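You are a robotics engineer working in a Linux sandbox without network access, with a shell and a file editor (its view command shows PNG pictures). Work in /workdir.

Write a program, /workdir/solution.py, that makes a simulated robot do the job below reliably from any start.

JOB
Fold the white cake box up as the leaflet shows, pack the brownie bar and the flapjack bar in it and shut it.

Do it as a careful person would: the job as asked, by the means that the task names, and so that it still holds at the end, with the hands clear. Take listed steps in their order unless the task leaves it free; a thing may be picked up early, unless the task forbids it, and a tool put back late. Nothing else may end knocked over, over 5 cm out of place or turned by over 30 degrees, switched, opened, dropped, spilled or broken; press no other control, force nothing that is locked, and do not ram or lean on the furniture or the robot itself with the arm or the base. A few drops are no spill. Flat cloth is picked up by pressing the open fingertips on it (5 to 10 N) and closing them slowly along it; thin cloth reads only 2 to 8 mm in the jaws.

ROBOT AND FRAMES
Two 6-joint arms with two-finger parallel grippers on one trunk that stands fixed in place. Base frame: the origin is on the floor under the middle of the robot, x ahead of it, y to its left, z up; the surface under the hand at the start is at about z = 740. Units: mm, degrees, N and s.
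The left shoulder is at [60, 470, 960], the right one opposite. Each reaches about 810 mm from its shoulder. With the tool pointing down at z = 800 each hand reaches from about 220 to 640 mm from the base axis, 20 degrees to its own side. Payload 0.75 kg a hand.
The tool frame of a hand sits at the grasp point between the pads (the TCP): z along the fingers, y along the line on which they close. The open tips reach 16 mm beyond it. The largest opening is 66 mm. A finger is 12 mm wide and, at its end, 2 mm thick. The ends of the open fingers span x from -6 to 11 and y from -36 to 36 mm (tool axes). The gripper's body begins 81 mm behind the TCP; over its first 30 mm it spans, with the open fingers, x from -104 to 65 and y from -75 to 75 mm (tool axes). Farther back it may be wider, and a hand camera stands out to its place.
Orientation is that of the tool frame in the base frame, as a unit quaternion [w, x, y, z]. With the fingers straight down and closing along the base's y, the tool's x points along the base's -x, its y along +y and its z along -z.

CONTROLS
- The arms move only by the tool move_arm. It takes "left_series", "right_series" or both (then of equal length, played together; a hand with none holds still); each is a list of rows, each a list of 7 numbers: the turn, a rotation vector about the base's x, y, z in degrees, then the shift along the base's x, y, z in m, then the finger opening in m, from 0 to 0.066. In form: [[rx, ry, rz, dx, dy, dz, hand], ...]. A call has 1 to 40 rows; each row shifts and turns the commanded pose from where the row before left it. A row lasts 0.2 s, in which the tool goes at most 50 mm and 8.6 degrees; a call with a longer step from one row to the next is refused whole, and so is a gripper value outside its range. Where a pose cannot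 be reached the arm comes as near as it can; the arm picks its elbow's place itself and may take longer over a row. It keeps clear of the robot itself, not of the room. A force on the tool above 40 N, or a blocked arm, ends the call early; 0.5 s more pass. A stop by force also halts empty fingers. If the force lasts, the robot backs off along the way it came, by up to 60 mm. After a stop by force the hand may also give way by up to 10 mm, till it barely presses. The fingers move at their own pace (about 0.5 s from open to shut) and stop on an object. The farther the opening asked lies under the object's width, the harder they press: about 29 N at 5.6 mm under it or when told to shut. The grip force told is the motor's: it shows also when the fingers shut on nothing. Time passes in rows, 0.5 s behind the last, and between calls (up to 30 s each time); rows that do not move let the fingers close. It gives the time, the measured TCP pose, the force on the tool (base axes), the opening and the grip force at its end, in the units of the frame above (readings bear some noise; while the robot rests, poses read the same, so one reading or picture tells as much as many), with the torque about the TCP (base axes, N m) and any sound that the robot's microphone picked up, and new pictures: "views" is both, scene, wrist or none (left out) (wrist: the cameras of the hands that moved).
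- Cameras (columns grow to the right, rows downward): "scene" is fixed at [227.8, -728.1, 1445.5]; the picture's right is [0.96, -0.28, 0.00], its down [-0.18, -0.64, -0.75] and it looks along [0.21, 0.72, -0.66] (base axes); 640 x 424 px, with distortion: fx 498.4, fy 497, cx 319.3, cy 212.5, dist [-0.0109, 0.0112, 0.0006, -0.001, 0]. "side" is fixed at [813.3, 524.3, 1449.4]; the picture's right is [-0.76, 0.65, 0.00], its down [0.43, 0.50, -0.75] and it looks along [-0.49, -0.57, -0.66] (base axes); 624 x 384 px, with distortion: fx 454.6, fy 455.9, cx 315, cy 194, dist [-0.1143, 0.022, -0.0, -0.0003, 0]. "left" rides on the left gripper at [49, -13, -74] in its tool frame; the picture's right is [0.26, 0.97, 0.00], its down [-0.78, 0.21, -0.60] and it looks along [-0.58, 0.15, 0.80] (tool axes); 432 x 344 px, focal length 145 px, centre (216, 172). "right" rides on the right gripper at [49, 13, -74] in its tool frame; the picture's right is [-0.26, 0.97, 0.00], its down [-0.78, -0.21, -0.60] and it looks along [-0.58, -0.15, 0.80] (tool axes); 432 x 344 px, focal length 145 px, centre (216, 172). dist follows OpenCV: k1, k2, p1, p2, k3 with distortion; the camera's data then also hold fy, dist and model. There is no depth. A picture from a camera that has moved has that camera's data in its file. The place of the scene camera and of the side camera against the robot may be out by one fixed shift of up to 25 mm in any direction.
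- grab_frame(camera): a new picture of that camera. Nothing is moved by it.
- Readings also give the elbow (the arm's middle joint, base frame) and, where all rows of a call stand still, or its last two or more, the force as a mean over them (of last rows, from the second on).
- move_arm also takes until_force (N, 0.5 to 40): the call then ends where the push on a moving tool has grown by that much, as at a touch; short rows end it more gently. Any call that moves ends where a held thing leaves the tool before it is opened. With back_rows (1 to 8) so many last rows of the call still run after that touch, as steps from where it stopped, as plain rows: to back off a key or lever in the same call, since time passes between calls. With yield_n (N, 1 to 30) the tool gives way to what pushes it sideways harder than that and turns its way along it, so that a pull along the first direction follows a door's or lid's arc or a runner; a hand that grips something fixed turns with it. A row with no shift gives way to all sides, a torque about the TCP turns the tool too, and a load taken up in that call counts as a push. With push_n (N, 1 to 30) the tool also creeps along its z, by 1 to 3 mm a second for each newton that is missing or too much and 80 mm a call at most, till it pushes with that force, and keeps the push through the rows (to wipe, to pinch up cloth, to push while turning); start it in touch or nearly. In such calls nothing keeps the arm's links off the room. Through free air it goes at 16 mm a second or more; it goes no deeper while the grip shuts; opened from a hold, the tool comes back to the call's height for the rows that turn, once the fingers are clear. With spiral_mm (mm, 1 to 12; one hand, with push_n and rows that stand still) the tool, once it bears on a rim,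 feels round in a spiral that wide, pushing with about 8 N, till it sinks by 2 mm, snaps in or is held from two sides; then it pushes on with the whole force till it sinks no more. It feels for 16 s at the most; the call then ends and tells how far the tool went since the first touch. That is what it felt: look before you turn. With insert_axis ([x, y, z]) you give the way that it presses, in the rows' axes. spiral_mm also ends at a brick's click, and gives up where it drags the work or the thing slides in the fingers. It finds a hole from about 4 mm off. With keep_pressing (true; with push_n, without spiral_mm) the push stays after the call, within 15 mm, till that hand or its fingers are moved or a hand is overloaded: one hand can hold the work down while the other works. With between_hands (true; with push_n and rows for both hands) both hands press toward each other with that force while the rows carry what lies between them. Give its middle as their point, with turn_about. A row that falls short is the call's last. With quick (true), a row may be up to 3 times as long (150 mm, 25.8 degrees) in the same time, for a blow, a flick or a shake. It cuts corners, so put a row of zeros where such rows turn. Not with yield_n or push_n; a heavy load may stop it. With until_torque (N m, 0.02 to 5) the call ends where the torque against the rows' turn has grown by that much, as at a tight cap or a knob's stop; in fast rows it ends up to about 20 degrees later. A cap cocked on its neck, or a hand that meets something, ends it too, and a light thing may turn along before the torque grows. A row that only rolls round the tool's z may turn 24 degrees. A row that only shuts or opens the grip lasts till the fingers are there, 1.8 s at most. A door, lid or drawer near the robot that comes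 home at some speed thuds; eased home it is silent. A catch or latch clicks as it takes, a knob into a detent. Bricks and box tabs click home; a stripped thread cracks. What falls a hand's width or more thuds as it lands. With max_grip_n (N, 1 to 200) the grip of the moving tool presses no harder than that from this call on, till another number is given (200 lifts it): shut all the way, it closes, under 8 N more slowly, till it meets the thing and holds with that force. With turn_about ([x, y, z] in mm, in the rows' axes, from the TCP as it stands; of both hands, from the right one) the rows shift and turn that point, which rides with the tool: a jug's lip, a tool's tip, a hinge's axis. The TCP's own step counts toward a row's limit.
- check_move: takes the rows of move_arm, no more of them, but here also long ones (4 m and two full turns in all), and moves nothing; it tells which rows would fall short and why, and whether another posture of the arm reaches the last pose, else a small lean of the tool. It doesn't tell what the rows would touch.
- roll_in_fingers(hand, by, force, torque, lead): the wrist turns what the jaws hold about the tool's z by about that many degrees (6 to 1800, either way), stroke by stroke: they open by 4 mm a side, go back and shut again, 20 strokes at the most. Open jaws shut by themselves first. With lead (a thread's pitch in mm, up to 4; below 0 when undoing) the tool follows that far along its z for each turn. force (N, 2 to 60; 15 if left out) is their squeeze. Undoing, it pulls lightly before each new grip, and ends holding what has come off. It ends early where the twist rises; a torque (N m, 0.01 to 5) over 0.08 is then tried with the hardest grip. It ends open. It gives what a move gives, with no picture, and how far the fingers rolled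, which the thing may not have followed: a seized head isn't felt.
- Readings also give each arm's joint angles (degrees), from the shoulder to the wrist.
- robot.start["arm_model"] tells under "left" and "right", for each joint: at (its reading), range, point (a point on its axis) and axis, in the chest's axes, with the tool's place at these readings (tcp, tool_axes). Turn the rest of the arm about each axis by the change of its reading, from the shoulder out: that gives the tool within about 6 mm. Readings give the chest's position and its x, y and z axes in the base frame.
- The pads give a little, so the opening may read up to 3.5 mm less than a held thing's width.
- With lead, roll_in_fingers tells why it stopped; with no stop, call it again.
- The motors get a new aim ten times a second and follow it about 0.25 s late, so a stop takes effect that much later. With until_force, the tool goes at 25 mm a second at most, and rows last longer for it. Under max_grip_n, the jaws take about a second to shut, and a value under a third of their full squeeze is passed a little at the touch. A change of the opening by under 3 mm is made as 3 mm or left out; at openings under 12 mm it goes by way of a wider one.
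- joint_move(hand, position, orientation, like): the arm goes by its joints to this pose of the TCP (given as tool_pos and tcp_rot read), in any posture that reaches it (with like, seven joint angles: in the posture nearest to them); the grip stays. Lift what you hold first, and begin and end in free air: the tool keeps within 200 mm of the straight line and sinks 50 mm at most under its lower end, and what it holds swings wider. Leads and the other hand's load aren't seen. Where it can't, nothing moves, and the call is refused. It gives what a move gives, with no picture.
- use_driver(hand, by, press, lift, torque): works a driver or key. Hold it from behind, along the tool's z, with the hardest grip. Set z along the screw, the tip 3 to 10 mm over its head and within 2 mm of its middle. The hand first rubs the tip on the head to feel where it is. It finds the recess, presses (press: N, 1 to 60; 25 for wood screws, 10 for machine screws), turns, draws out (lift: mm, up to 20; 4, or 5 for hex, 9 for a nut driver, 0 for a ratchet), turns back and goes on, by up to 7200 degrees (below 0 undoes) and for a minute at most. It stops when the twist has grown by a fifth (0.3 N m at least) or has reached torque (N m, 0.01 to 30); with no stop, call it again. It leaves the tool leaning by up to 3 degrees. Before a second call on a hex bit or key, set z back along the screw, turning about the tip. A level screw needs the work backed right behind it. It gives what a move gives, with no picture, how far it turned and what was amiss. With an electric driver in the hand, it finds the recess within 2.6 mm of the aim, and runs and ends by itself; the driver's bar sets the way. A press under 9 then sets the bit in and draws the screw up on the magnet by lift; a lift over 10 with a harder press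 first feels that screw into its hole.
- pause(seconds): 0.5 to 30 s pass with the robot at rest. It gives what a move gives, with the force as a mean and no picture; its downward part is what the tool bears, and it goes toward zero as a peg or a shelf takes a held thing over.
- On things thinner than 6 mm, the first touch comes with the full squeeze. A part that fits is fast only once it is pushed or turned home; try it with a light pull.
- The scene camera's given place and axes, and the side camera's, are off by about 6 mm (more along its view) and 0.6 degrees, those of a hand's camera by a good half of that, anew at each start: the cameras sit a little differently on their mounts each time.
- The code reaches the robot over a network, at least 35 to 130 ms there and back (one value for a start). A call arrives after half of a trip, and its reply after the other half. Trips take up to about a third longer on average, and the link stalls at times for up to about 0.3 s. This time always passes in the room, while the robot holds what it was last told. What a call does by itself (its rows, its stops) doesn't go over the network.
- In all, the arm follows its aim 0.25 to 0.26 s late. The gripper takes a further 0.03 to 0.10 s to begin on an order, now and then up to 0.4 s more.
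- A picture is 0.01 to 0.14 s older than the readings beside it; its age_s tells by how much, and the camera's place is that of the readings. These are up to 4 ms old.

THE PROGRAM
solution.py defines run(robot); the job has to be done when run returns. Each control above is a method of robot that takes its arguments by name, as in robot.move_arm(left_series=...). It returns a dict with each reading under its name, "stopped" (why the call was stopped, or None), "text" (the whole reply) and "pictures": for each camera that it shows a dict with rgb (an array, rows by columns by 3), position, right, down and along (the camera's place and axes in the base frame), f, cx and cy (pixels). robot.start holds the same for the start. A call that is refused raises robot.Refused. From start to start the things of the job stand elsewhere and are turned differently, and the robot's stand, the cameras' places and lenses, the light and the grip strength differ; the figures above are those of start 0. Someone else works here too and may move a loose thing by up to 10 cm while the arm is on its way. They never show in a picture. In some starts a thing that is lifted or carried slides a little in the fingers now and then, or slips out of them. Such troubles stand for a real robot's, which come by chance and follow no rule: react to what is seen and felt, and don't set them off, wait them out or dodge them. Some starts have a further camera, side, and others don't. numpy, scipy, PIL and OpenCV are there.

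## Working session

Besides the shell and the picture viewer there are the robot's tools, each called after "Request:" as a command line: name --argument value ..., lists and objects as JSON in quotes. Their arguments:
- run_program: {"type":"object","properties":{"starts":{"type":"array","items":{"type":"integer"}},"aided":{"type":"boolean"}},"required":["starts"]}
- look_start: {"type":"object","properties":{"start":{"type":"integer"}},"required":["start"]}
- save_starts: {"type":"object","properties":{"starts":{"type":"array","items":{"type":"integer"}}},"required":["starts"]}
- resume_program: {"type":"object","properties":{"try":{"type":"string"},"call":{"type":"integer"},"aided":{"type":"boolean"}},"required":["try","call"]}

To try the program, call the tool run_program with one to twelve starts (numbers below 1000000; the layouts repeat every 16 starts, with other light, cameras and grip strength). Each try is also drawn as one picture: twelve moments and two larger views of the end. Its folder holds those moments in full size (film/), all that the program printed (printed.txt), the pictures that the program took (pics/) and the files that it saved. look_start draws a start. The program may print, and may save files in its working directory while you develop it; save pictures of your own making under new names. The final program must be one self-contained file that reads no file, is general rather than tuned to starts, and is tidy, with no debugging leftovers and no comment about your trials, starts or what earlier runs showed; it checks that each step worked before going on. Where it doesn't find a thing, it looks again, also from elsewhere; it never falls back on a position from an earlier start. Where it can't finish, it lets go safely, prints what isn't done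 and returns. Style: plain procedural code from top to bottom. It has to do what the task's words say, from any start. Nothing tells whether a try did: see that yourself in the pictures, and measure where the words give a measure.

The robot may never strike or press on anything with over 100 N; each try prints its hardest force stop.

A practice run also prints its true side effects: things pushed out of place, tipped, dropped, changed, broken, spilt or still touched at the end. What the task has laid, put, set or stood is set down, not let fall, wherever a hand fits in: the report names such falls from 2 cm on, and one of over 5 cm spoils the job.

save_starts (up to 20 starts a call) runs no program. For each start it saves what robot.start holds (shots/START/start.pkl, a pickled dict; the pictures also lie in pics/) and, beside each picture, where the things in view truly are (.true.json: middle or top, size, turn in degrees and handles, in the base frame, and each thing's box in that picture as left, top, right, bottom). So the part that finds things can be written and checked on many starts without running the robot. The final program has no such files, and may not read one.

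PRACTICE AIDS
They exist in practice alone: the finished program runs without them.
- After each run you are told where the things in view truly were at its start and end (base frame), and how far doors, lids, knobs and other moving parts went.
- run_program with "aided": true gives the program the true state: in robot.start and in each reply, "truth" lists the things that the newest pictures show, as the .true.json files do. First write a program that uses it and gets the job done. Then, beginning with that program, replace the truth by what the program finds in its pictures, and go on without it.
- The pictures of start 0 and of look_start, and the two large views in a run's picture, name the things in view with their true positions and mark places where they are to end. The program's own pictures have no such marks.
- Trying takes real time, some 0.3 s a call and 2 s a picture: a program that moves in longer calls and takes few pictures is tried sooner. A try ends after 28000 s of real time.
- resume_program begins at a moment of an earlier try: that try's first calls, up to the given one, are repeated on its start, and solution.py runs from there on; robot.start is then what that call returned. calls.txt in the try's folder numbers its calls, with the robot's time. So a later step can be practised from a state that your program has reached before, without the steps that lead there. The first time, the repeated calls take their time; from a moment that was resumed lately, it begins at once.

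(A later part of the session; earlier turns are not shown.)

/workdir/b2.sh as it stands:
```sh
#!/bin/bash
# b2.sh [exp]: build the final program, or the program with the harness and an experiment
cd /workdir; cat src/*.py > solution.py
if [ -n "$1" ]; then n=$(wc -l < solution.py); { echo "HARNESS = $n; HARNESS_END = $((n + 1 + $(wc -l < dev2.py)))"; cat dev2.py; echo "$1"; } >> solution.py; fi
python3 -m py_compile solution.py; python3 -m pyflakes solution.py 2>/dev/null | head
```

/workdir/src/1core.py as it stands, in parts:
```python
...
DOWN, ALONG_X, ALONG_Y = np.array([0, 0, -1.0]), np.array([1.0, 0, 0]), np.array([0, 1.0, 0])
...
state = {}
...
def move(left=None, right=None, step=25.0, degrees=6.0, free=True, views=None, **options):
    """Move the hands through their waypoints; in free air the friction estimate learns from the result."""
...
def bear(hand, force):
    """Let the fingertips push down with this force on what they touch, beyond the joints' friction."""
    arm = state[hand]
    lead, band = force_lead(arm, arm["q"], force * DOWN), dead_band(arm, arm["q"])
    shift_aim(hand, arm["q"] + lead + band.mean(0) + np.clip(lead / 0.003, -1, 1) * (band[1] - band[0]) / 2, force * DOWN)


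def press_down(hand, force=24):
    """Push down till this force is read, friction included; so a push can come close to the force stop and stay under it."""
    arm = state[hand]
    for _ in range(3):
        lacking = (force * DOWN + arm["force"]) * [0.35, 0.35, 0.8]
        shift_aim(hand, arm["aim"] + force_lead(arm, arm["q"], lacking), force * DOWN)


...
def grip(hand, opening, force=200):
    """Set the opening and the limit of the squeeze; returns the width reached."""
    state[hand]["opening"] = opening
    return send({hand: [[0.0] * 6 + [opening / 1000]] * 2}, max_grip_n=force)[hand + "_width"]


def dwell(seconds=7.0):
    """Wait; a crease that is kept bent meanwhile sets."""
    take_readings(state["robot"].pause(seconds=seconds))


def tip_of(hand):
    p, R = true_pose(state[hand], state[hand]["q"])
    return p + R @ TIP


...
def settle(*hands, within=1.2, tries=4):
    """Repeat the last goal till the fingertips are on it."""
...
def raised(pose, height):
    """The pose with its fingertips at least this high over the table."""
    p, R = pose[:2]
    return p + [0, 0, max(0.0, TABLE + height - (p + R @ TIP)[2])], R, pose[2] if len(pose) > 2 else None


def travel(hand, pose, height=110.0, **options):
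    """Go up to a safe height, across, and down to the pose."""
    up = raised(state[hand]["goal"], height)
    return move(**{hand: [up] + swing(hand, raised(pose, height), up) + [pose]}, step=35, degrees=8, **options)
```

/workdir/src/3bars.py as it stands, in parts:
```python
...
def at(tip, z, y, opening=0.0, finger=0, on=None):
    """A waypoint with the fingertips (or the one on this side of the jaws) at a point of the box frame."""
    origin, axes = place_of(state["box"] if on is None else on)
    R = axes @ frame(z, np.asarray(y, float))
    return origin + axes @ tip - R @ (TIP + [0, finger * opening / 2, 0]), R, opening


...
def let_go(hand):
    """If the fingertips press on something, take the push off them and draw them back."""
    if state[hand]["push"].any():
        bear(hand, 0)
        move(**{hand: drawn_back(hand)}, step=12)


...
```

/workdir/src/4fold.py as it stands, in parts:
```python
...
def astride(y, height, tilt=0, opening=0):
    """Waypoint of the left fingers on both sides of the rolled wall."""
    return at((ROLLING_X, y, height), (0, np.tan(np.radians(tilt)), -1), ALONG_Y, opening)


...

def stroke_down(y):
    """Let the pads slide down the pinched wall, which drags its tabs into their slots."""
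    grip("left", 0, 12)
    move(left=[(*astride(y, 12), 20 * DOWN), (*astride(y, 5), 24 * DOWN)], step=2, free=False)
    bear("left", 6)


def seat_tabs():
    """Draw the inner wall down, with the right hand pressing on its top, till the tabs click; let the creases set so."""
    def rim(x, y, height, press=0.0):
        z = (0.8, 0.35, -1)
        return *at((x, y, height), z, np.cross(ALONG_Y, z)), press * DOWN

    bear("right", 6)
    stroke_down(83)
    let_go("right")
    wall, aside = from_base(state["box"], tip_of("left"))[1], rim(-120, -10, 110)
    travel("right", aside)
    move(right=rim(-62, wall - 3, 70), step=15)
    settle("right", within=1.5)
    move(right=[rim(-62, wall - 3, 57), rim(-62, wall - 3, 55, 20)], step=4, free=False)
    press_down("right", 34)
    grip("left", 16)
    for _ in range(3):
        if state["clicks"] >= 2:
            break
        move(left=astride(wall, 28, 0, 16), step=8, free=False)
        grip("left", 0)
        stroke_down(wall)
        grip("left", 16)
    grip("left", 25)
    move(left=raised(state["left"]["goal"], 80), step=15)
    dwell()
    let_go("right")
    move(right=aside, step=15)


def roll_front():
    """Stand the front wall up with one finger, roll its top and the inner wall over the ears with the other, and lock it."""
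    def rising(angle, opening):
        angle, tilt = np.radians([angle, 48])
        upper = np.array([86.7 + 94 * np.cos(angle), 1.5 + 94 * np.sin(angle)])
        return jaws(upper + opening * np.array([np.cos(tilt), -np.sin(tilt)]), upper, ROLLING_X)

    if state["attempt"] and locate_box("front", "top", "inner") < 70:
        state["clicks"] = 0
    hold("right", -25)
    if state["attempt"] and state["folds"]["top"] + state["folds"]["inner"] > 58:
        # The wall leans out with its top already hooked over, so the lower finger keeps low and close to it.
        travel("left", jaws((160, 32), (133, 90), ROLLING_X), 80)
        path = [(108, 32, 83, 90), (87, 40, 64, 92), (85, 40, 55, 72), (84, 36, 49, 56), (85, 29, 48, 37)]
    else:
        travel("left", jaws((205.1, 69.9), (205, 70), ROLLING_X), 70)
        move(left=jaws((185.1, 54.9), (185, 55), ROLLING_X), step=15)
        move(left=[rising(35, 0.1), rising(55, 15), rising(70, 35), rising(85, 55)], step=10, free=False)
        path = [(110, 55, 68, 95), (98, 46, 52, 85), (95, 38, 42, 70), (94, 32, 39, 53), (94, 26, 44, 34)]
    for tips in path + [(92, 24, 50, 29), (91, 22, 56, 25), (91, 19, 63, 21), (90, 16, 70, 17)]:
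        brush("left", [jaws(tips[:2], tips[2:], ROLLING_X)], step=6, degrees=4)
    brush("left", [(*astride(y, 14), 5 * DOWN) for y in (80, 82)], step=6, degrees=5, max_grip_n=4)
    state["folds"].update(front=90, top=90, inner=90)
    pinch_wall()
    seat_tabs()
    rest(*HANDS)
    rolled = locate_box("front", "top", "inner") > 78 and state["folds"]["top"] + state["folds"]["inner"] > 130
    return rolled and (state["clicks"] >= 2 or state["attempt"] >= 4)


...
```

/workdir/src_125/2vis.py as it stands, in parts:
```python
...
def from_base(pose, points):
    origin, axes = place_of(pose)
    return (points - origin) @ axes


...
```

```bash
cd /workdir && cat src/5run.py && cat dev2.py && cat exp/seatB.py && cat show.sh s2.sh
```

```text
# ---------------------------------------------------------------- the job

ATTEMPTS = 12
# Each part of the job with its steps; a step looks first, acts, and returns whether it has worked.
JOB = [("finding the flat box", [(calibrate, SURVEY[::2]), (choose_places,)]),
       ("sliding it to where both hands reach it", [(bring_blank,), (calibrate, SURVEY), (move_on, "sides")]),
       ("raising its sides", [(step, ("side", side)) for step in (lift_flap, fold_flap) for side in (-1, 1)]),
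       ("folding its ears in", [(fold_ear, 1, -1), (fold_ear, -1, -1), (move_on, "front"),
                                (fold_ear, 1, 1), (fold_ear, -1, 1)]),
       ("raising its front wall", [(lift_flap, "inner"), (lift_flap, "inner"), (raise_front,)]),
       ("locking its inner wall", [(roll_front,)]),
       ("raising its back wall", [(move_on, "lid"), (lift_flap, ("wing", -1)), (lift_flap, ("wing", 1)),
                                  (lift_flap, "flap"), (raise_back,)]),
       ("folding the lid's wings and flap", [(fold_flap, ("wing", -1)), (fold_flap, ("wing", 1)), (fold_flap, "flap"),
                                             (stand_lid,)]),
       ("packing the brownie bar", [(pack, "brownie", 22)]),
       ("packing the flapjack bar", [(pack, "flapjack", -40)]),
       ("shutting the box", [(shut,)])]


def back_off():
    """Let go of whatever the fingers touch, and take both hands out of the way."""
    for _ in range(3):
        try:
            low = [hand for hand in HANDS if tip_of(hand)[2] < TABLE + 200]
            for hand in low:
                bear(hand, 0)
                grip(hand, min(66, state[hand]["width"] + 15) if state[hand]["width"] > 2 else 0)
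            if low:
                move(**{hand: drawn_back(hand) for hand in low}, step=12)
            rest(*HANDS)
            return
        except (Failed, state["robot"].Refused) as trouble:
            print("Backing off:", trouble)


def carry_out(step, *arguments):
    """Repeat a step till it has worked; back off whenever it is cut short, and put the box back if it was pushed away."""
    state["firmness"] = 1.0
    for state["attempt"] in range(ATTEMPTS):
        try:
            if state["part"]:
                place_box(max(-6, 12 - 4 * state["attempt"]))
            if step(*arguments):
                return True
        except (Failed, state["robot"].Refused) as trouble:
            print("Cut short:", trouble)
            back_off()
            if "sides" in state:
                find_box_again()
    return False


def run(robot):
    set_up(robot)
    for index, (_, steps) in enumerate(JOB):
        if not all(carry_out(*step) for step in steps):
            back_off()
            print("Not done: " + ", ".join(part for part, _ in JOB[index:]) + ".")
            return
    print("The box is folded, packed and shut.")


# ---------------------------------------------------------------- development harness
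import pickle, time
np.set_printoptions(precision=1, suppress=True, linewidth=250)
OUT = open('out.txt', 'w'); LOG = []; NCALL = [0]; TRUTH = {}; KEEP = [True]; PEAK = [0, '']; G = globals()
def say(*a):
    OUT.write(' '.join(f'{x:.2f}' if isinstance(x, (float, np.floating)) else str(x) for x in a) + '\n'); OUT.flush()
def truth(r):
    t = r.get('truth', [])
    if isinstance(t, dict): t = t['things']
    return {a['name'].replace('white cake box ', '').replace('white cake ', ''): a for a in t}
SHORT = {'right side': 'RS', 'left side': 'LS', 'right front ear': 'RFE', 'left front ear': 'LFE', 'right back ear': 'RBE', 'left back ear': 'LBE', 'front wall': 'FW', 'wall top': 'WT', 'inner wall': 'IW', 'back wall': 'BW', 'lid': 'LID', 'right lid wing': 'RW', 'left lid wing': 'LW', 'lid flap': 'LF'}
NAME = {'RS': ('side', -1), 'LS': ('side', 1), 'RFE': ('ear', -1, 1), 'LFE': ('ear', 1, 1), 'RBE': ('ear', -1, -1), 'LBE': ('ear', 1, -1), 'FW': 'front', 'WT': 'top', 'IW': 'inner', 'BW': 'back', 'LID': 'lid', 'RW': ('wing', -1), 'LW': ('wing', 1), 'LF': 'flap'}
BYNAME = {v: k for k, v in NAME.items()}; SHOWN = {}
def true_angles(): return {s: TRUTH[k]['now'] for k, s in SHORT.items() if k in TRUTH}
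def changed():
    out = [(s, a) for s, a in true_angles().items() if abs(a - SHOWN.get(s, 0)) > 1.5]; SHOWN.update(out)
    return ' '.join(f'{s}={a:.0f}' for s, a in out)
def dbox():
    b = TRUTH.get('box')
    return f"dbox {np.r_[b['centre'][:2], (b['yaw'] + 360) % 360 - 180] - state.get('box', 0)}{' tilt %s' % b['tilt'] if b.get('tilt') else ''}" if b else ''
def where():
    global HARNESS
    import traceback
    return '>'.join(f'{f.name}:{f.lineno}' for f in traceback.extract_stack() if 'solution' in f.filename and (f.lineno < HARNESS or f.lineno > HARNESS_END) and f.name not in ('run', 'carry_out', 'send', 'move', '<genexpr>', '<module>', 'run'))
class Spy:
    def __init__(s, robot): s.robot = robot; s.start = s.last = s.arm = robot.start; s.Refused = robot.Refused
    def __getattr__(s, n):
        def f(**k):
            r = getattr(s.robot, n)(**k); NCALL[0] += 1
            if 'left_wrist_force' in r:
                s.arm = r
                for h in HANDS:
                    F = np.linalg.norm(r[h + '_wrist_force'])
                    if F > PEAK[0]: PEAK[:] = F, h[0] + ' ' + where()
            if r.get('pictures'):
                TRUTH.update(truth(r))
                if KEEP[0]: LOG.append((NCALL[0], r, {h: state[h]['q'].copy() for h in HANDS}, state.get('box'), dict(state['folds']), where()))
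            if r.get('stopped'): say('  STOP', NCALL[0], where(), r['stopped'][:95], *[np.round(r[h + '_wrist_force']) for h in HANDS])
            if r.get('heard'): say('  HEARD', NCALL[0], r['heard'], where())
            if 'short' in r.get('text', ''): say('  TEXT', NCALL[0], [l[:160] for l in r['text'].split('\n') if 'short' in l])
            s.last = r
            if HOOK[0] and n == 'move_arm': HOOK[0](r)
            return r
        return f
HOOK = [None]
def tell(tag, *hands, pic=False):
    if pic: state['robot'].grab_frame(camera='scene')
    B = place_of(state['box'])[1]; r = state['robot'].arm
    say(f"  #{NCALL[0]} {tag}", *[f"{h[0].upper()} tip={from_base(state['box'], tip_of(h))} miss={B.T @ miss_of(h)} F={(B.T @ r[h + '_wrist_force']).round()} w={state[h]['width']:.0f} g={r[h + '_grip_force']:.1f}" for h in hands], *([dbox(), changed()] if pic else []))
def trace(*names, pic=True, views=None):
    """Log the hands after each move that is made inside these functions."""
    plain = G['move']
    def move(*a, **k):
        w = where(); on = any(n + ':' in w for n in names) and not any(n + ':' in w for n in ('travel', 'rest', 'settle'))
        if on and views and 'views' not in k: k['views'] = views
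        r = plain(*a, **k)
        if on: tell(w.split('>')[-1], *[h for h in HANDS if k.get(h) is not None], pic=pic)
        return r
    G['move'] = move
def wrap(name, after):
    plain = G[name]
    def f(*a, **k):
        r = plain(*a, **k); after(r, *a, **k); return r
    f.__name__ = name; G[name] = f
SHARE = [0]
wrap('cover_of', lambda r, v, poses: SHARE.append(r[1][0] / (r[0][0] + r[1][0] + 0.02)) if len(poses) == 1 else None)
wrap('locate_box', lambda r, *c: say(f'  #{NCALL[0]} located', state['box'], dbox(), f'bare {SHARE[-1]:.3f}', *[f"{BYNAME[n]} {state['folds'][n]:.0f}/{true_angles().get(BYNAME[n], -99):.0f}" for n in c], '|', changed()))
wrap('read_ear', lambda r, v, n: say(f'  #{NCALL[0]} ear {BYNAME[n]} {r}/{true_angles().get(BYNAME[n], -99):.0f}'))
def _bar(r, views, name, *a):
    t = TRUTH.get(name + ' bar'); say(f'  #{NCALL[0]} bar', name, r[0], r[1], 'true', *([t['centre'], t['yaw'] % 180, t.get('tilt')] if t else []))
wrap('search_bar', _bar)
wrap('plan_carry', lambda r, *a: say('  plan', r))
wrap('grip', lambda r, h, o, *f: say(f'  #{NCALL[0]} grip', where().split('>')[-1], r, state['robot'].arm[h + '_grip_force']) if o == 0 else None)
wrap('search_box', lambda r, *a: say('  SEARCH', state['box'], '->', r))
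LIFT = ['']
def _tips(r, *a, **k):
    import sys
    f = sys._getframe(2)
    if f.f_code.co_name == 'lift_flap' and k.get('max_grip_n') in (6, 9):
        v = f.f_locals; LIFT[0] += f"[{v['inner_tip']() - v['landed']:.0f} w{state[v['hand']]['width'] - v['length']:.0f} g{r[v['hand'] + '_grip_force']:.0f}]"
wrap('move', _tips)
def _lift(r, n): say('  LIFT', BYNAME[n], r, LIFT[0], state['tilts'].get(n, '')); LIFT[0] = ''
wrap('lift_flap', _lift)
def print(*a): say('  PRINT', *[str(x)[:110] for x in a])
def save(name): pickle.dump((NCALL[0], {k: v for k, v in state.items() if k != 'robot'}), open(f'cp_{name}.pkl', 'wb'))
def label(step): return step[0].__name__ + ''.join(' ' + BYNAME.get(a, str(a)) for a in step[1:] if not isinstance(a, list))
def go(robot, checkpoint=None, last=99, first=None):
    robot = Spy(robot); start = 0
    if checkpoint:
        NCALL[0], d = pickle.load(open('/workdir/runs/%s/cp_%s.pkl' % checkpoint, 'rb')); state.update({'rolled': False, 'part': None, 'tilts': {}, **d}); state['robot'] = robot; [state[h]['range'].__setitem__((2, 0), 0.35) for h in HANDS]; start = checkpoint[1] + 1
    else: set_up(robot)
    steps = [s for _, part in JOB for s in part]
    try:
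        for i, step in list(enumerate(steps))[start if first is None else first:last + 1]:
            def logged(*a, f=G[step[0].__name__]):
                if state['attempt']: say('  RETRY', label(step), state['attempt'])
                return f(*a)
            PEAK[0] = 0; t = time.process_time(); ok = carry_out(logged, *step[1:]); robot.grab_frame(camera='scene'); save(i)
            say('STEP', i, label(step), 'ok' if ok else 'FAILED', f"call {NCALL[0]} t={robot.arm['t']:.0f} cpu={time.process_time() - t:.0f} peak {PEAK[0]:.0f} {PEAK[1]} |", changed(), *([state[p] for p in WORK] if i == 1 else []))
            if not ok: back_off(); break
    finally:
        say('END', ' '.join(f'{s}={a:.0f}' for s, a in true_angles().items()), *[from_base((*TRUTH['box']['centre'][:2], TRUTH['box']['yaw'] + 180), np.array(TRUTH[b + ' bar']['centre'], float)).round() for b in BARS if b + ' bar' in TRUTH])
        save('end'); pickle.dump(LOG, open('log.pkl', 'wb'))
def any_resume(robot, runs, step, last):
    """Find the checkpoint that belongs to this resumed start by its time."""
    t = robot.pause(seconds=0.5)['t'] - 0.7
    best = min(runs, key=lambda r: abs(t - float([l for l in open(f'/workdir/runs/{r}/out.txt') if l.startswith(f'STEP {step} ')][0].split('t=')[1].split()[0])))
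    say('CP', best, t); go(robot, (best, step), last=last)
def snap(tag, *hands):
    r = state['robot']; r.grab_frame(camera='scene'); r.grab_frame(camera='right'); a = true_angles()
    def tips(h):
        p, R = true_pose(state[h], state[h]['q']); w = state[h]['width'] / 2
        return ' '.join(str(from_base(state['box'], p + R @ (TIP + [0, s * w, 0]))[1:].round()) for s in (1, -1))
    say(f"  #{NCALL[0]} {tag} L {tips('left')} w={state['left']['width']:.0f} g={r.arm['left_grip_force']:.0f} F={np.round(r.arm['left_wrist_force'])} R={np.round(r.arm['right_wrist_force'])}", *[f"{k}={a[k]:.0f}" for k in ('FW', 'WT', 'IW')], dbox())
def trace_roll():
    def after(r, *a, **k):
        w = where()
        if 'roll_front' in w and not any(n + ':' in w for n in ('travel', 'rest', 'settle', 'hold')): snap(w.split('>', 1)[-1])
    wrap('move', after); wrap('grip', after)
def trace_send(name='roll_front', keys=('FW', 'WT', 'IW'), skip=('rest', 'settle', 'hold', 'locate_box')):
    plain = G['send']
    def send(series, **k):
        w = where(); on = any(n + ':' in w for n in name.split()) and not any(n + ':' in w for n in skip)
        if on and 'views' not in k: k['views'] = 'both'
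        try: return plain(series, **k)
        finally:
            if on:
                r = state['robot'].arm; a = true_angles(); B = place_of(state['box'])[1]
                p, R = true_pose(state['left'], state['left']['q']); h = state['left']['width'] / 2
                t = [from_base(state['box'], p + R @ (TIP + [0, s * h, 0])).round().astype(int) for s in (1, -1)]
                b = TRUTH['box']; d = np.r_[b['centre'][:2], (b['yaw'] + 360) % 360 - 180] - state['box']
                say(f"#{NCALL[0]} {w.split('>')[-1] if 'seat' not in w and 'pinch' not in w else w.split('>',1)[-1].replace('seat_tabs','st').replace('pinch_wall','pw')} L x{t[0][0]} {t[0][1:]}{t[1][1:]} w{2*h:.1f} g{r['left_grip_force']:.1f} F{np.round(r['left_wrist_force']).astype(int)} R{from_base(state['box'], tip_of('right')).round().astype(int)} F{np.round(r['right_wrist_force']).astype(int)}".replace('  ', ' ').replace('[ ', '['), '/'.join(f'{a[k]:.1f}' for k in keys), 'd', *d.round().astype(int), 'tilt%s' % b['tilt'] if b.get('tilt') else '')
    G['send'] = send
def run(robot):
    G["ATTEMPTS"] = 2; trace_send('seat_tabs', keys=('FW', 'WT', 'IW'), skip=('rest', 'settle', 'hold', 'locate_box', 'travel', 'let_go')); any_resume(robot, ["127_start%d" % s for s in (152,155,156,159,160)], 16, 17)
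#!/bin/bash
# show.sh NNN : trace lines of a run, shortened
for d in /workdir/runs/${1}_*; do echo "== $(basename $d)"; grep -v -e '^  #.* grip' -e '^CP' $d/out.txt | sed -E 's/(Spy|f|send|logged|go|any_resume|<lambda>|after|wrap):[0-9]+>?//g; s/(roll_front|press_hard|seat_tabs|pinch_wall):[0-9]+>//g; s/(bear|grip|press_down):[0-9]+(>shift_aim:[0-9]+)?/\1/; s/the held thing left.*/left/; s/the force on the tool passed its limit//' | cut -c1-${2:-150}; grep -A8 Traceback $d/printed.txt | tail -4; done
#!/bin/bash
# compact summary of a run call: s2.sh [NNN]
n=${1:-$(ls -d /workdir/runs/* | tail -1 | xargs basename | cut -c1-3)}
for d in /workdir/runs/${n}_*; do echo "== $(basename $d) $(grep STEP $d/out.txt | tail -1 | cut -d' ' -f2-8)"
grep -E 'STOP|RETRY|FAILED|PRINT|SEARCH|TEXT|END|HEARD' $d/out.txt | grep -v 'HEARD.*click' | grep -v 'PRINT.*stopped in' | sed -E 's/stopped in //; s/the force on the tool passed its limit//; s/\(the read[^[]*//; s/^ +//' | cut -c1-150; grep -A8 Traceback $d/printed.txt | tail -4; done
```

```bash
cd /workdir && cat src/3bars.py
```

```text
# ---------------------------------------------------------------- poses and looks

BARS = ("brownie", "flapjack")
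# Fingertips, finger direction and closing direction of the right hand's calibration poses.
SURVEY = [((330, -180, 90), (0.2, 0.8, -1), (0, 1, 0)), ((420, -220, 130), (-0.5, 0.7, -1), (1, 0, 0)),
          ((400, -80, 100), (0, 0, -1), (1, 0, 0)), ((330, 20, 90), (0.4, -0.2, -1), (1, 1, 0)),
          ((370, -160, 100), (-0.5, -0.5, -1), (-1, 0, 0)), ((420, -80, 160), (-0.5, 0.7, -1), (-1, -1, 0)),
          ((380, 20, 160), (0.6, 0.4, -1), (-1, -1, 0)), ((350, -190, 160), (0.6, -0.6, -1), (-1, -1, 0)),
          ((330, -280, 230), (0, 0.15, -1), (0, 1, 0))]
# For each part of the work: the place of the box at which the arms reach best, the span of y in which they still
# reach, and the points of the box frame that need bare table under them (the card's corners, the hands' low parts).
FRONT_END = [(135, 144), (79, 202), (0, 215)]
LID_END = [(-135, -144), (-122, -279), (122, -279), (-61, -348), (61, -348)]
WORK = {"sides": ((390, -100), (-140, -70), FRONT_END + LID_END + [(170, -55), (175, -222), (165, -305)]),
        "front": ((390, -10), (-30, 20), FRONT_END + LID_END + [(175, 222)]),
        "lid": ((390, 100), (75, 120), LID_END + [(-55, 70), (55, 70), (160, -268), (0, -480)])}


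def at(tip, z, y, opening=0.0, finger=0, on=None):
    """A waypoint with the fingertips (or the one on this side of the jaws) at a point of the box frame."""
    origin, axes = place_of(state["box"] if on is None else on)
    R = axes @ frame(z, np.asarray(y, float))
    return origin + axes @ tip - R @ (TIP + [0, finger * opening / 2, 0]), R, opening


def mirrored(hand, tip, z, y):
    """A pose given for the right hand, as it is for this hand."""
    flip = np.array([1, 1 if hand == "right" else -1, 1])
    return flip * tip, flip * z, flip * y * flip[1]


def drawn_back(hand):
    """Waypoints that draw the fingers back the way they point."""
    p, R = state[hand]["goal"]
    return [(p + [0, 0, 8], R, None), (p + [0, 0, 30] - 60 * R[:, 2], R, None)]


def let_go(hand):
    """If the fingertips press on something, take the push off them and draw them back."""
    if state[hand]["push"].any():
        bear(hand, 0)
        move(**{hand: drawn_back(hand)}, step=12)


def rest(*hands, **options):
    """Take hands up and aside, where their cameras overlook the table."""
    ways = {}
    for hand in hands:
        let_go(hand)
        up = raised(state[hand]["goal"], 130)
        ways[hand] = [up] + swing(hand, at(*mirrored(hand, (340, -340, 175), (0, 0.85, -1), ALONG_Y), 66, on=BASE), up)
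    return move(**ways, step=35, degrees=8, **options)


def look():
    return [view for camera in ("scene", *HANDS)
            for view in views_in(take_readings(state["robot"].grab_frame(camera=camera)))]


def calibrate(poses):
    """Find the flat blank, the errors of the arms and cameras from pictures of it, and the bare table round it."""
    overview, views = views_in(rest(*HANDS, views="both")), []
    for hand in HANDS:
        for pose in poses:
            way = swing(hand, at(*mirrored(hand, *pose), 66, on=(0, -30, 0)))
            views += views_in(move(**{hand: way}, step=35, degrees=8, views="wrist"))
        overview += views_in(rest(hand, views="wrist"))
    state["box"] = search_blank(overview + views)[1]
    fit_box(overview, (20, 14, 9, 5), calibrate=True)
    agreeing = fit_box(overview + views, (20, 14, 9, 5, 3, 3), calibrate=True)
    for hand in HANDS:
        state[hand]["goal"] = true_pose(state[hand], state[hand]["q"])
    bars = [search_bar(overview, name) for name in BARS]
    map_table(overview + views, [to_base(state["box"], corners) for _, _, corners in PANELS.values()]
              + [to_base(pose, BAR_OUTLINE) for score, pose in bars if score > 0.3])
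    return np.sum(agreeing < 25) <= len(agreeing) // 5


def choose_places():
    """Settle where the box is to lie for each part of the work."""
    for part, (best, (low, high), points) in WORK.items():
        places = np.array(list(itertools.product(range(best[0], best[0] + 16, 5), range(low, high + 1, 5))))
        lacking = np.maximum(10 - room_at(places[:, None] + np.array(points)), 0)
        state[part] = np.array([*places[np.argmin((lacking ** 2).sum(1) + 0.1 * ((places - best) ** 2).sum(1))], 0.0])
    return True


def locate_box(*creases):
    """Look where the box lies and how a chain of creases stands; returns the first one's angle."""
    views = look()
    if creases:
        read_creases(views, creases)
    fit_box(views, (14, 8, 4, 3), creases)
    # The right camera sees a raised lid from below, where it takes on the table's colour.
    card, table = cover_of(views[:2] if "back" in state["folds"] else views, [state["box"]])
    if table / (card + table + 0.02) > 0.11 + 0.02 * state["attempt"]:
        raise Failed("the box isn't where it was")
    return state["folds"][creases[0]] if creases else None


def find_box_again():
    """Search for the box round its last place, and keep the pose that more of its edges agree with."""
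    views, fits = look(), []
    for state["box"] in (state["box"], search_box(views)):
        fits.append((fit_box(views, (14, 8, 4, 3)).sum(), *state["box"]))
    state["box"] = np.array(max(fits)[1:])


def lies_at(pose, within, degrees):
    return np.all(np.abs(state["box"] - pose) < [within, within, degrees])


# ---------------------------------------------------------------- the bars

BAR_GRIP = 3.5      # N, well under what dents cake


def overlook(point):
    """A picture from the left hand, as nearly over this point as it reaches with ease."""
    shoulder = state["left"]["point"][1][:2]
    tip = shoulder + (point[:2] - shoulder) * min(0.95, 560 / np.linalg.norm(point[:2] - shoulder))
    return views_in(travel("left", at((*tip, 130), (0.1, -0.15, -1), ALONG_Y, 66, on=BASE), 130, views="wrist"))


def find_bar(name, views):
    """Pose of a bar, from these pictures if they show it clearly, or else from over the likely places."""
    score, pose = search_bar(views, name)
    for point in (pose, state["box"], (350, 300), (550, 250), (500, 0)):
        if score > 0.55:
            break
        score, pose = max((score, pose), search_bar(overlook(np.array(point)), name), key=lambda match: match[0])
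    if score < 0.4:
        raise Failed("the %s bar isn't seen" % name)
    return pose


def over_bar(pose, height, lean, opening=66):
    """Waypoint of a hand across a bar, with a lean across and along it and its lowest corner at this height."""
    return at((0, 0, height + 25 * abs(lean[0]) + 4 * lean[1]), (lean[0], -lean[1], -1), ALONG_X, opening, on=pose)


def plan_carry(pose, goals):
    """The hand, the way round and the lean with which a bar and one of the goals are reached."""
    for hand, across, along in itertools.product(HANDS, (0, 0.12, -0.12), (0, 0.3, 0.55, 0.85)):
        def rolls(places):
            found = [(place, [posture(hand, over_bar(place, height, (across, along))) for height in (5, 75)])
                     for place in places]
            return [(abs(q[0][5] - 0.5), place) for place, q in found if all(a is not None and a[2] > 0.4 for a in q)]

        ends = [rolls([place + [0, 0, half] for place in places for half in (0, 180)]) for places in ([pose], goals)]
        if all(ends):
            return (hand, *(min(end, key=lambda option: option[0])[1] for end in ends), (across, along))
    return None


def holds_bar(hand):
    return 34 < state[hand]["width"] < 50


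def set_down(hand, goal, lean, height, floor):
    """Carry the bar in the fingers to a pose at this height, and lower it onto what lies there."""
    up = raised(state[hand]["goal"], height)
    move(**{hand: [up] + [raised(step, height) for step in swing(hand, over_bar(goal, height, lean, 0), up)]}, step=20)
    settle(hand, within=2)
    if not holds_bar(hand):
        raise Failed("a bar slipped out of the fingers")
    move(**{hand: over_bar(goal, 4 + floor, lean, 0)}, step=6, free=False)


def carry_bar(name, pose, goals, floor=0.0, height=15.0):
    """Pick a bar up lightly and set it down at a goal.

    One that is out of reach is only drawn nearer, and nothing is done if it isn't found under the hand."""
    for _ in range(4):
        plan = plan_carry(pose, goals)
        if plan is None:
            fetch_bar(pose)
            return
        hand, pose, goal, lean = plan
        hover = over_bar(pose, 36, lean)
        if np.linalg.norm(hover[0] - state[hand]["goal"][0]) > 40:
            rest(HANDS[hand == "left"])
            travel(hand, hover, 90)
        score, seen = search_bar(views_in(move(**{hand: swing(hand, hover)}, views="wrist")), name, pose)
        if score < 0.28:
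            return
        seen[2] = pose[2] + (seen[2] - pose[2] + 90) % 180 - 90
        shift, pose = np.abs(seen - pose), seen
        if shift.max() < 8:
            break
    else:
        return
    move(**{hand: over_bar(pose, 28, lean)})
    settle(hand, within=2)
    move(**{hand: over_bar(pose, 5, lean)}, step=8)
    grip(hand, 0, BAR_GRIP)
    if holds_bar(hand):
        try:
            set_down(hand, goal, lean, height, floor)
        except Failed:
            if holds_bar(hand):
                set_down(hand, pose, lean, height, 0)
            raise
    grip(hand, 55 if floor else 66)
    move(**{hand: raised(state[hand]["goal"], 80)}, step=12)


def fetch_bar(pose):
    """Draw a bar that is too far off to be gripped toward the left arm, with the fingertips lightly on its near end."""
    shoulder = np.array([*state["left"]["point"][1][:2], TABLE])
    spot = min((to_base(pose, (0, end, 0)) - shoulder for end in (-37, 37)), key=np.linalg.norm)
    away, far = unit(spot), np.linalg.norm(spot)

    def fingers(distance, height, press=0.0):
        z = DOWN + np.interp(distance, (560, 680, 720, 745), (0.3, 0.7, 1.0, 1.3)) * away
        return *at((*(shoulder + distance * away)[:2], height), z, np.cross(away, DOWN), on=BASE), press * DOWN

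    rest("right")
    travel("left", fingers(far, 45), 110)
    move(left=fingers(far, 28))
    settle("left", within=2)
    pull = [fingers(far - way, BAR[2], min(4.0, 2.0 + 0.5 * state["attempt"])) for way in range(0, 91, 15)]
    move(left=[fingers(far, BAR[2])] + pull + [fingers(far - 90, 45)], step=5, free=False)


def hindrance(poses, other, margin):
    """For each pose of a bar, how far it reaches into the work's room, toward the other bar or off the bare table."""
    corners = np.array([to_base(pose, BAR_OUTLINE) for pose in poses])
    depth = 0
    for box, across, ahead in ((state["box"], 160, 225), (state["front"], 190, 285)):
        local = from_base(box, corners)
        depth = np.maximum(depth, np.minimum(across - np.abs(local[..., 0]), ahead - local[..., 1]).max(1) + margin)
    if not margin:
        return depth
    crowding = np.maximum(115 - np.linalg.norm(poses[:, :2] - other[:2], axis=1), 0)
    return depth + 3 * crowding + 3 * np.maximum(15 - room_at(corners).min(1), 0)


def clear_bars():
    """Put the bars that lie where the box is worked on aside, and bring far ones within reach."""
    spots = np.array(list(itertools.product(range(280, 641, 15), range(60, 401, 15), (90, 60, 120, 30, 150))), float)
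    spots = spots[np.abs(np.linalg.norm(spots[:, :2] - state["left"]["point"][1][:2], axis=1) - 450) < 170]
    for _ in range(6):
        views = views_in(rest(*HANDS, views="both"))
        bars = {name: find_bar(name, views) for name in BARS}
        for name, other in (BARS, BARS[::-1]):
            costs = hindrance(spots, bars[other], 12)
            best = np.argsort(costs + np.linalg.norm((spots - [450, 320, 90]) * [0.03, 0.03, 0.02], axis=1))[:3]
            if hindrance([bars[name]], bars[other], 0)[0] > costs[best].max() or not plan_carry(bars[name], spots[best]):
                carry_bar(name, bars[name], spots[best])
                break
        else:
            break
    rest(*HANDS)


# ---------------------------------------------------------------- sliding the flat blank

def slide(goal, spots):
    """Press the shut fingers on spots of the card and slide it to a pose."""
    leans = {"left": (0.1, -0.45, -1), "right": (0, 0.1, -1)}

    def fingers(pose, height, force=(0, 0, 0)):
        return {hand: (*at((*to_base(pose, (*spot, 0))[:2], height), leans[hand], ALONG_Y, on=BASE), force)
                for hand, spot in spots.items()}

    start = state["box"].copy()
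    for hand, pose in fingers(start, 30).items():
        travel(hand, pose)
    locate_box()
    start = state["box"].copy()
    move(**fingers(start, 12), step=8)
    move(**fingers(start, 2), step=5, free=False)
    # A short way is lost in the joints' give, so it is made longer by a detour.
    middle = (start + goal) / 2 + [0, 25 * (np.linalg.norm((goal - start)[:2]) < 40), 0]
    path = [fingers(start, 2, 14 * DOWN)]
    for a, b in ((start, middle), (middle, goal)):
        count = int(np.abs((b - a) / [12, 12, 3]).max()) + 2
        path += [fingers(pose, 2, 6 * unit([*(b - a)[:2], 0]) + 14 * DOWN) for pose in np.linspace(a, b, count)[1:]]
    move(**{hand: [poses[hand] for poses in path + [fingers(goal, 3), fingers(goal, 12)]] for hand in spots}, free=False)
    state["box"] = goal.copy()
    move(**fingers(goal, 70), step=15)


def bring_blank():
    """Slide the flat blank to its first work place, with the bars out of its way."""
    clear_bars()
    locate_box()
    if not lies_at(state["sides"], 10, 3):
        box = state["box"]
        spots = [(0, y) for y in range(165, -286, -15) if to_base(box, (0, y, 0))[0] > min(285, box[0] - 1)]
        way, shoulder = np.linspace(box, state["sides"], 21), state["left"]["point"][1]
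        beyond = np.array([np.linalg.norm((to_base(pose, (*spots[0], 0)) - shoulder)[:2]) - 645 for pose in way])
        if beyond[0] > 0:
            slide(box + [*unit((state["sides"] - box)[:2]) * (beyond[0] + 30), 0], {"right": (0, 0)})
        else:
            slide(way[beyond <= 0][-1], {"left": spots[0], "right": spots[-1]})
        rest(*HANDS)
        locate_box()
    return lies_at(state["sides"], 10 + state["attempt"], 3 + 0.4 * state["attempt"])
```

```bash
cd /workdir && cp -r src src_142 && python3 - <<'E'
import re
p='src/4fold.py'; s=open(p).read()
old=s[s.index('def stroke_down(y):'):s.index('def roll_front():')]
new='''def stroke_down(y):
    """Pinch the wall high up and let the pads slide down it, which drags its tabs into their slots."""
    move(left=astride(y, 28, 0, 16), step=8, free=False)
    grip("left", 0)
    grip("left", 0, 11)
    move(left=[(*astride(y, 13), 17 * DOWN), (*astride(y, 7), 21 * DOWN)], step=2, free=False)
    bear("left", 6)
    grip("left", 16)


def seat_tabs():
    """Press on the top of the rolled wall with the right hand till its tabs click, and let the creases set so."""
    def rim(x, y, height, press=0.0):
        z = (0.8, 0.35, -1)
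        return *at((x, y, height), z, np.cross(ALONG_Y, z)), press * DOWN

    bear("left", 6)
    let_go("right")
    wall, aside = from_base(state["box"], tip_of("left"))[1], rim(-120, -10, 110)
    travel("right", aside)
    move(right=rim(-62, wall - 3, 70), step=15)
    settle("right", within=1.5)
    move(right=[rim(-62, wall - 3, 57), rim(-62, wall - 3, 55, 20)], step=4, free=False)
    press_down("right", 34)
    grip("left", 16)
    for _ in range(3):
        if state["clicks"] < 2:
            stroke_down(wall)
    grip("left", 25)
    move(left=raised(state["left"]["goal"], 80), step=15)
    dwell()
    let_go("right")
    move(right=aside, step=15)


'''
s=s.replace(old,new)
s=s.replace("(85, 40, 55, 72), (84, 36, 49, 56), (85, 29, 48, 37)","(86, 40, 55, 72), (86, 36, 49, 56), (87, 29, 47, 37)")
open(p,'w').write(s)
E
sed -i 's/G\["ATTEMPTS"\] = 2/G["ATTEMPTS"] = 4/' exp/seatB.py; ./b2.sh "$(cat exp/seatB.py)"
```

```text
(no output)
```

Request:
resume_program --try "127_start155" --call 326 --aided true

```text
start 155: the program ran to its end; ended at 759 s after 44 calls; force stops 0; side effects: none; picture: runs/143_start155/film.png
truly, at the start (base frame, mm): white cake box middle [358.0, -59.0, 741.0], turned 158.0 degrees; brownie bar middle [312.0, 265.0, 749.0], turned 131.0 degrees; white cake box inside top [358.0, -61.0, 743.0], turned 158.0 degrees; flapjack bar middle [596.0, 224.0, 749.0], turned 161.0 degrees; white cake box right side middle [258.0, -18.0, 741.0], turned to -0.0 degrees (shut 90.0, open 0.0); white cake box right back ear middle [216.0, -122.0, 741.0], turned to 0.0 degrees (shut 90.0, open 0.0); white cake box right front ear middle [301.0, 86.0, 741.0], turned to -0.0 degrees (shut 90.0, open 0.0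); white cake box back wall middle [315.0, -164.0, 741.0], turned to -0.0 degrees (shut 90.0, open 0.0); white cake box front wall middle [402.0, 45.0, 741.0], turned to -0.0 degrees (shut 90.0, open 0.0); white cake box wall top middle [413.0, 73.0, 741.0], turned to -0.0 degrees (shut 90.0, open 0.0); white cake box left side middle [459.0, -101.0, 741.0], turned to -0.0 degrees (shut 90.0, open 0.0); white cake box inner wall middle [424.0, 100.0, 741.0], turned to -0.0 degrees (shut 90.0, open 0.0); white cake box left back ear middle [416.0, -205.0, 741.0], turned to 0.0 degrees (shut 90.0, open 0.0); white cake box left front ear middle [501.0, 3.0, 741.0], turned to -0.0 degrees (shut 90.0, open 0.0); white cake box right lid wing middle [183.0, -230.0, 741.0], turned to 0.0 degrees (shut 90.0, open 0.0); white cake box lid middle [274.0, -264.0, 741.0], turned to -0.0 degrees (shut 90.0, open 0.0)
truly, at the end (base frame, mm): white cake box middle [391.0, -18.0, 742.0], turned 179.0 degrees; brownie bar middle [451.0, 316.0, 749.0], turned 90.0 degrees; white cake box inside top [391.0, -20.0, 743.0], turned 179.0 degrees; flapjack bar middle [565.0, 317.0, 749.0], turned 90.0 degrees; white cake box lid flap middle [383.0, -342.0, 742.0], turned to 0.1 degrees (shut 90.0, open 0.0); white cake box lid middle [385.0, -239.0, 741.0], turned to 0.0 degrees (shut 90.0, open 0.0); white cake box right lid wing middle [288.0, -240.0, 742.0], turned to 0.1 degrees (shut 90.0, open 0.0); white cake box left lid wing middle [483.0, -245.0, 742.0], turned to 0.1 degrees (shut 90.0, open 0.0); white cake box back wall middle [388.0, -131.0, 742.0], turned to -0.0 degrees (shut 90.0, open 0.0); white cake box right back ear middle [337.0, -101.0, 768.0], turned to 88.5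 degrees (shut 90.0, open 0.0); white cake box left back ear middle [441.0, -101.0, 768.0], turned to 93.2 degrees (shut 90.0, open 0.0); white cake box wall top middle [393.0, 66.0, 794.0], turned to 92.7 degrees (shut 90.0, open 0.0); white cake box right front ear middle [341.0, 67.0, 768.0], turned to 89.6 degrees (shut 90.0, open 0.0); white cake box front wall middle [393.0, 69.0, 768.0], turned to 89.5 degrees (shut 90.0, open 0.0); white cake box inner wall middle [393.0, 62.0, 768.0], turned to 86.5 degrees (shut 90.0, open 0.0); white cake box left front ear middle [445.0, 64.0, 768.0], turned to 89.6 degrees (shut 90.0, open 0.0)
truly, parts that move: white cake box right side turns from 90 (shut) to 0 (open) degrees: -0 at the start, -0 to 91 on the way, 90.9 at the end; white cake box right back ear turns from 90 (shut) to 0 (open) degrees: 0 at the start, 0 to 88.5 on the way, 88.5 at the end; white cake box right front ear turns from 90 (shut) to 0 (open) degrees: -0 at the start, -0 to 91.1 on the way, 89.6 at the end; white cake box back wall turns from 90 (shut) to 0 (open) degrees: -0 at the start, -0.2 to -0 on the way, -0 at the end; white cake box front wall turns from 90 (shut) to 0 (open) degrees: -0 at the start, -0 to 90.6 on the way, 89.5 at the end; white cake box wall top turns from 90 (shut) to 0 (open) degrees: -0 at the start, -0 to 94 on the way, 92.7 at the end; white cake box left side turns from 90 (shut) to 0 (open) degrees: -0 at the start, -0 to 89.7 on the way, 89.7 at the end; white cake box inner wall turns from 90 (shut) to 0 (open) degrees: -0 at the start, -0 to 117.8 on the way, 86.5 at the end
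```

Request:
resume_program --try "127_start152" --call 287 --aided true

```text
start 152: the program ran to its end; ended at 809 s after 110 calls; force stops 0; side effects: none; picture: runs/144_start152/film.png
truly, at the start (base frame, mm): white cake box middle [388.0, -192.0, 741.0], turned -165.0 degrees; brownie bar middle [341.0, 130.0, 749.0], turned 17.0 degrees; white cake box inside top [388.0, -194.0, 743.0], turned -165.0 degrees; flapjack bar middle [462.0, 174.0, 749.0], turned 159.0 degrees; white cake box left side middle [493.0, -165.0, 741.0], turned to -0.0 degrees (shut 90.0, open 0.0); white cake box back wall middle [416.0, -302.0, 741.0], turned to -0.0 degrees (shut 90.0, open 0.0); white cake box front wall middle [359.0, -82.0, 741.0], turned to -0.0 degrees (shut 90.0, open 0.0); white cake box right side middle [283.0, -219.0, 741.0], turned to -0.0 degrees (shut 90.0, open 0.0); white cake box left back ear middle [521.0, -274.0, 741.0], turned to 0.0 degrees (shut 90.0, open 0.0); white cake box left front ear middle [464.0, -56.0, 741.0], turned to -0.0 degrees (shut 90.0, open 0.0); white cake box wall top middle [352.0, -53.0, 741.0], turned to -0.0 degrees (shut 90.0, open 0.0); white cake box right back ear middle [312.0, -328.0, 741.0], turned to 0.0 degrees (shut 90.0, open 0.0); white cake box inner wall middle [344.0, -25.0, 741.0], turned to -0.0 degrees (shut 90.0, open 0.0); white cake box right front ear middle [255.0, -110.0, 741.0], turned to -0.0 degrees (shut 90.0, open 0.0); white cake box lid middle [444.0, -406.0, 741.0], turned to 0.0 degrees (shut 90.0, open 0.0); white cake box left lid wing middle [539.0, -385.0, 741.0], turned to 0.0 degrees (shut 90.0, open 0.0)
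truly, at the end (base frame, mm): white cake box middle [381.0, -12.0, 742.0], turned 179.0 degrees; brownie bar middle [438.0, 358.0, 749.0], turned 141.0 degrees; white cake box inside top [381.0, -14.0, 743.0], turned 179.0 degrees; flapjack bar middle [541.0, 385.0, 749.0], turned 121.0 degrees; white cake box lid flap middle [373.0, -336.0, 742.0], turned to 0.1 degrees (shut 90.0, open 0.0); white cake box lid middle [376.0, -233.0, 741.0], turned to 0.1 degrees (shut 90.0, open 0.0); white cake box right lid wing middle [278.0, -234.0, 742.0], turned to 0.0 degrees (shut 90.0, open 0.0); white cake box left lid wing middle [473.0, -239.0, 742.0], turned to 0.0 degrees (shut 90.0, open 0.0); white cake box back wall middle [378.0, -125.0, 742.0], turned to -0.1 degrees (shut 90.0, open 0.0); white cake box right back ear middle [328.0, -94.0, 767.0], turned to 89.1 degrees (shut 90.0, open 0.0); white cake box wall top middle [383.0, 72.0, 794.0], turned to 95.0 degrees (shut 90.0, open 0.0); white cake box left back ear middle [431.0, -98.0, 767.0], turned to 86.6 degrees (shut 90.0, open 0.0); white cake box front wall middle [383.0, 75.0, 768.0], turned to 89.5 degrees (shut 90.0, open 0.0); white cake box right front ear middle [332.0, 73.0, 767.0], turned to 89.6 degrees (shut 90.0, open 0.0); white cake box inner wall middle [383.0, 68.0, 768.0], turned to 85.4 degrees (shut 90.0, open 0.0); white cake box left front ear middle [435.0, 70.0, 767.0], turned to 89.6 degrees (shut 90.0, open 0.0)
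truly, parts that move: white cake box left side turns from 90 (shut) to 0 (open) degrees: -0 at the start, -0 to 91.8 on the way, 91.4 at the end; white cake box back wall turns from 90 (shut) to 0 (open) degrees: -0 at the start, -1.7 to -0 on the way, -0.1 at the end; white cake box front wall turns from 90 (shut) to 0 (open) degrees: -0 at the start, -0 to 90.6 on the way, 89.5 at the end; white cake box right side turns from 90 (shut) to 0 (open) degrees: -0 at the start, -0 to 91.9 on the way, 91.4 at the end; white cake box left back ear turns from 90 (shut) to 0 (open) degrees: 0 at the start, 0 to 86.6 on the way, 86.6 at the end; white cake box left front ear turns from 90 (shut) to 0 (open) degrees: -0 at the start, -0 to 90.2 on the way, 89.6 at the end; white cake box wall top turns from 90 (shut) to 0 (open) degrees: -0 at the start, -0 to 95 on the way, 95 at the end; white cake box right back ear turns from 90 (shut) to 0 (open) degrees: 0 at the start, 0 to 89.8 on the way, 89.1 at the end
```

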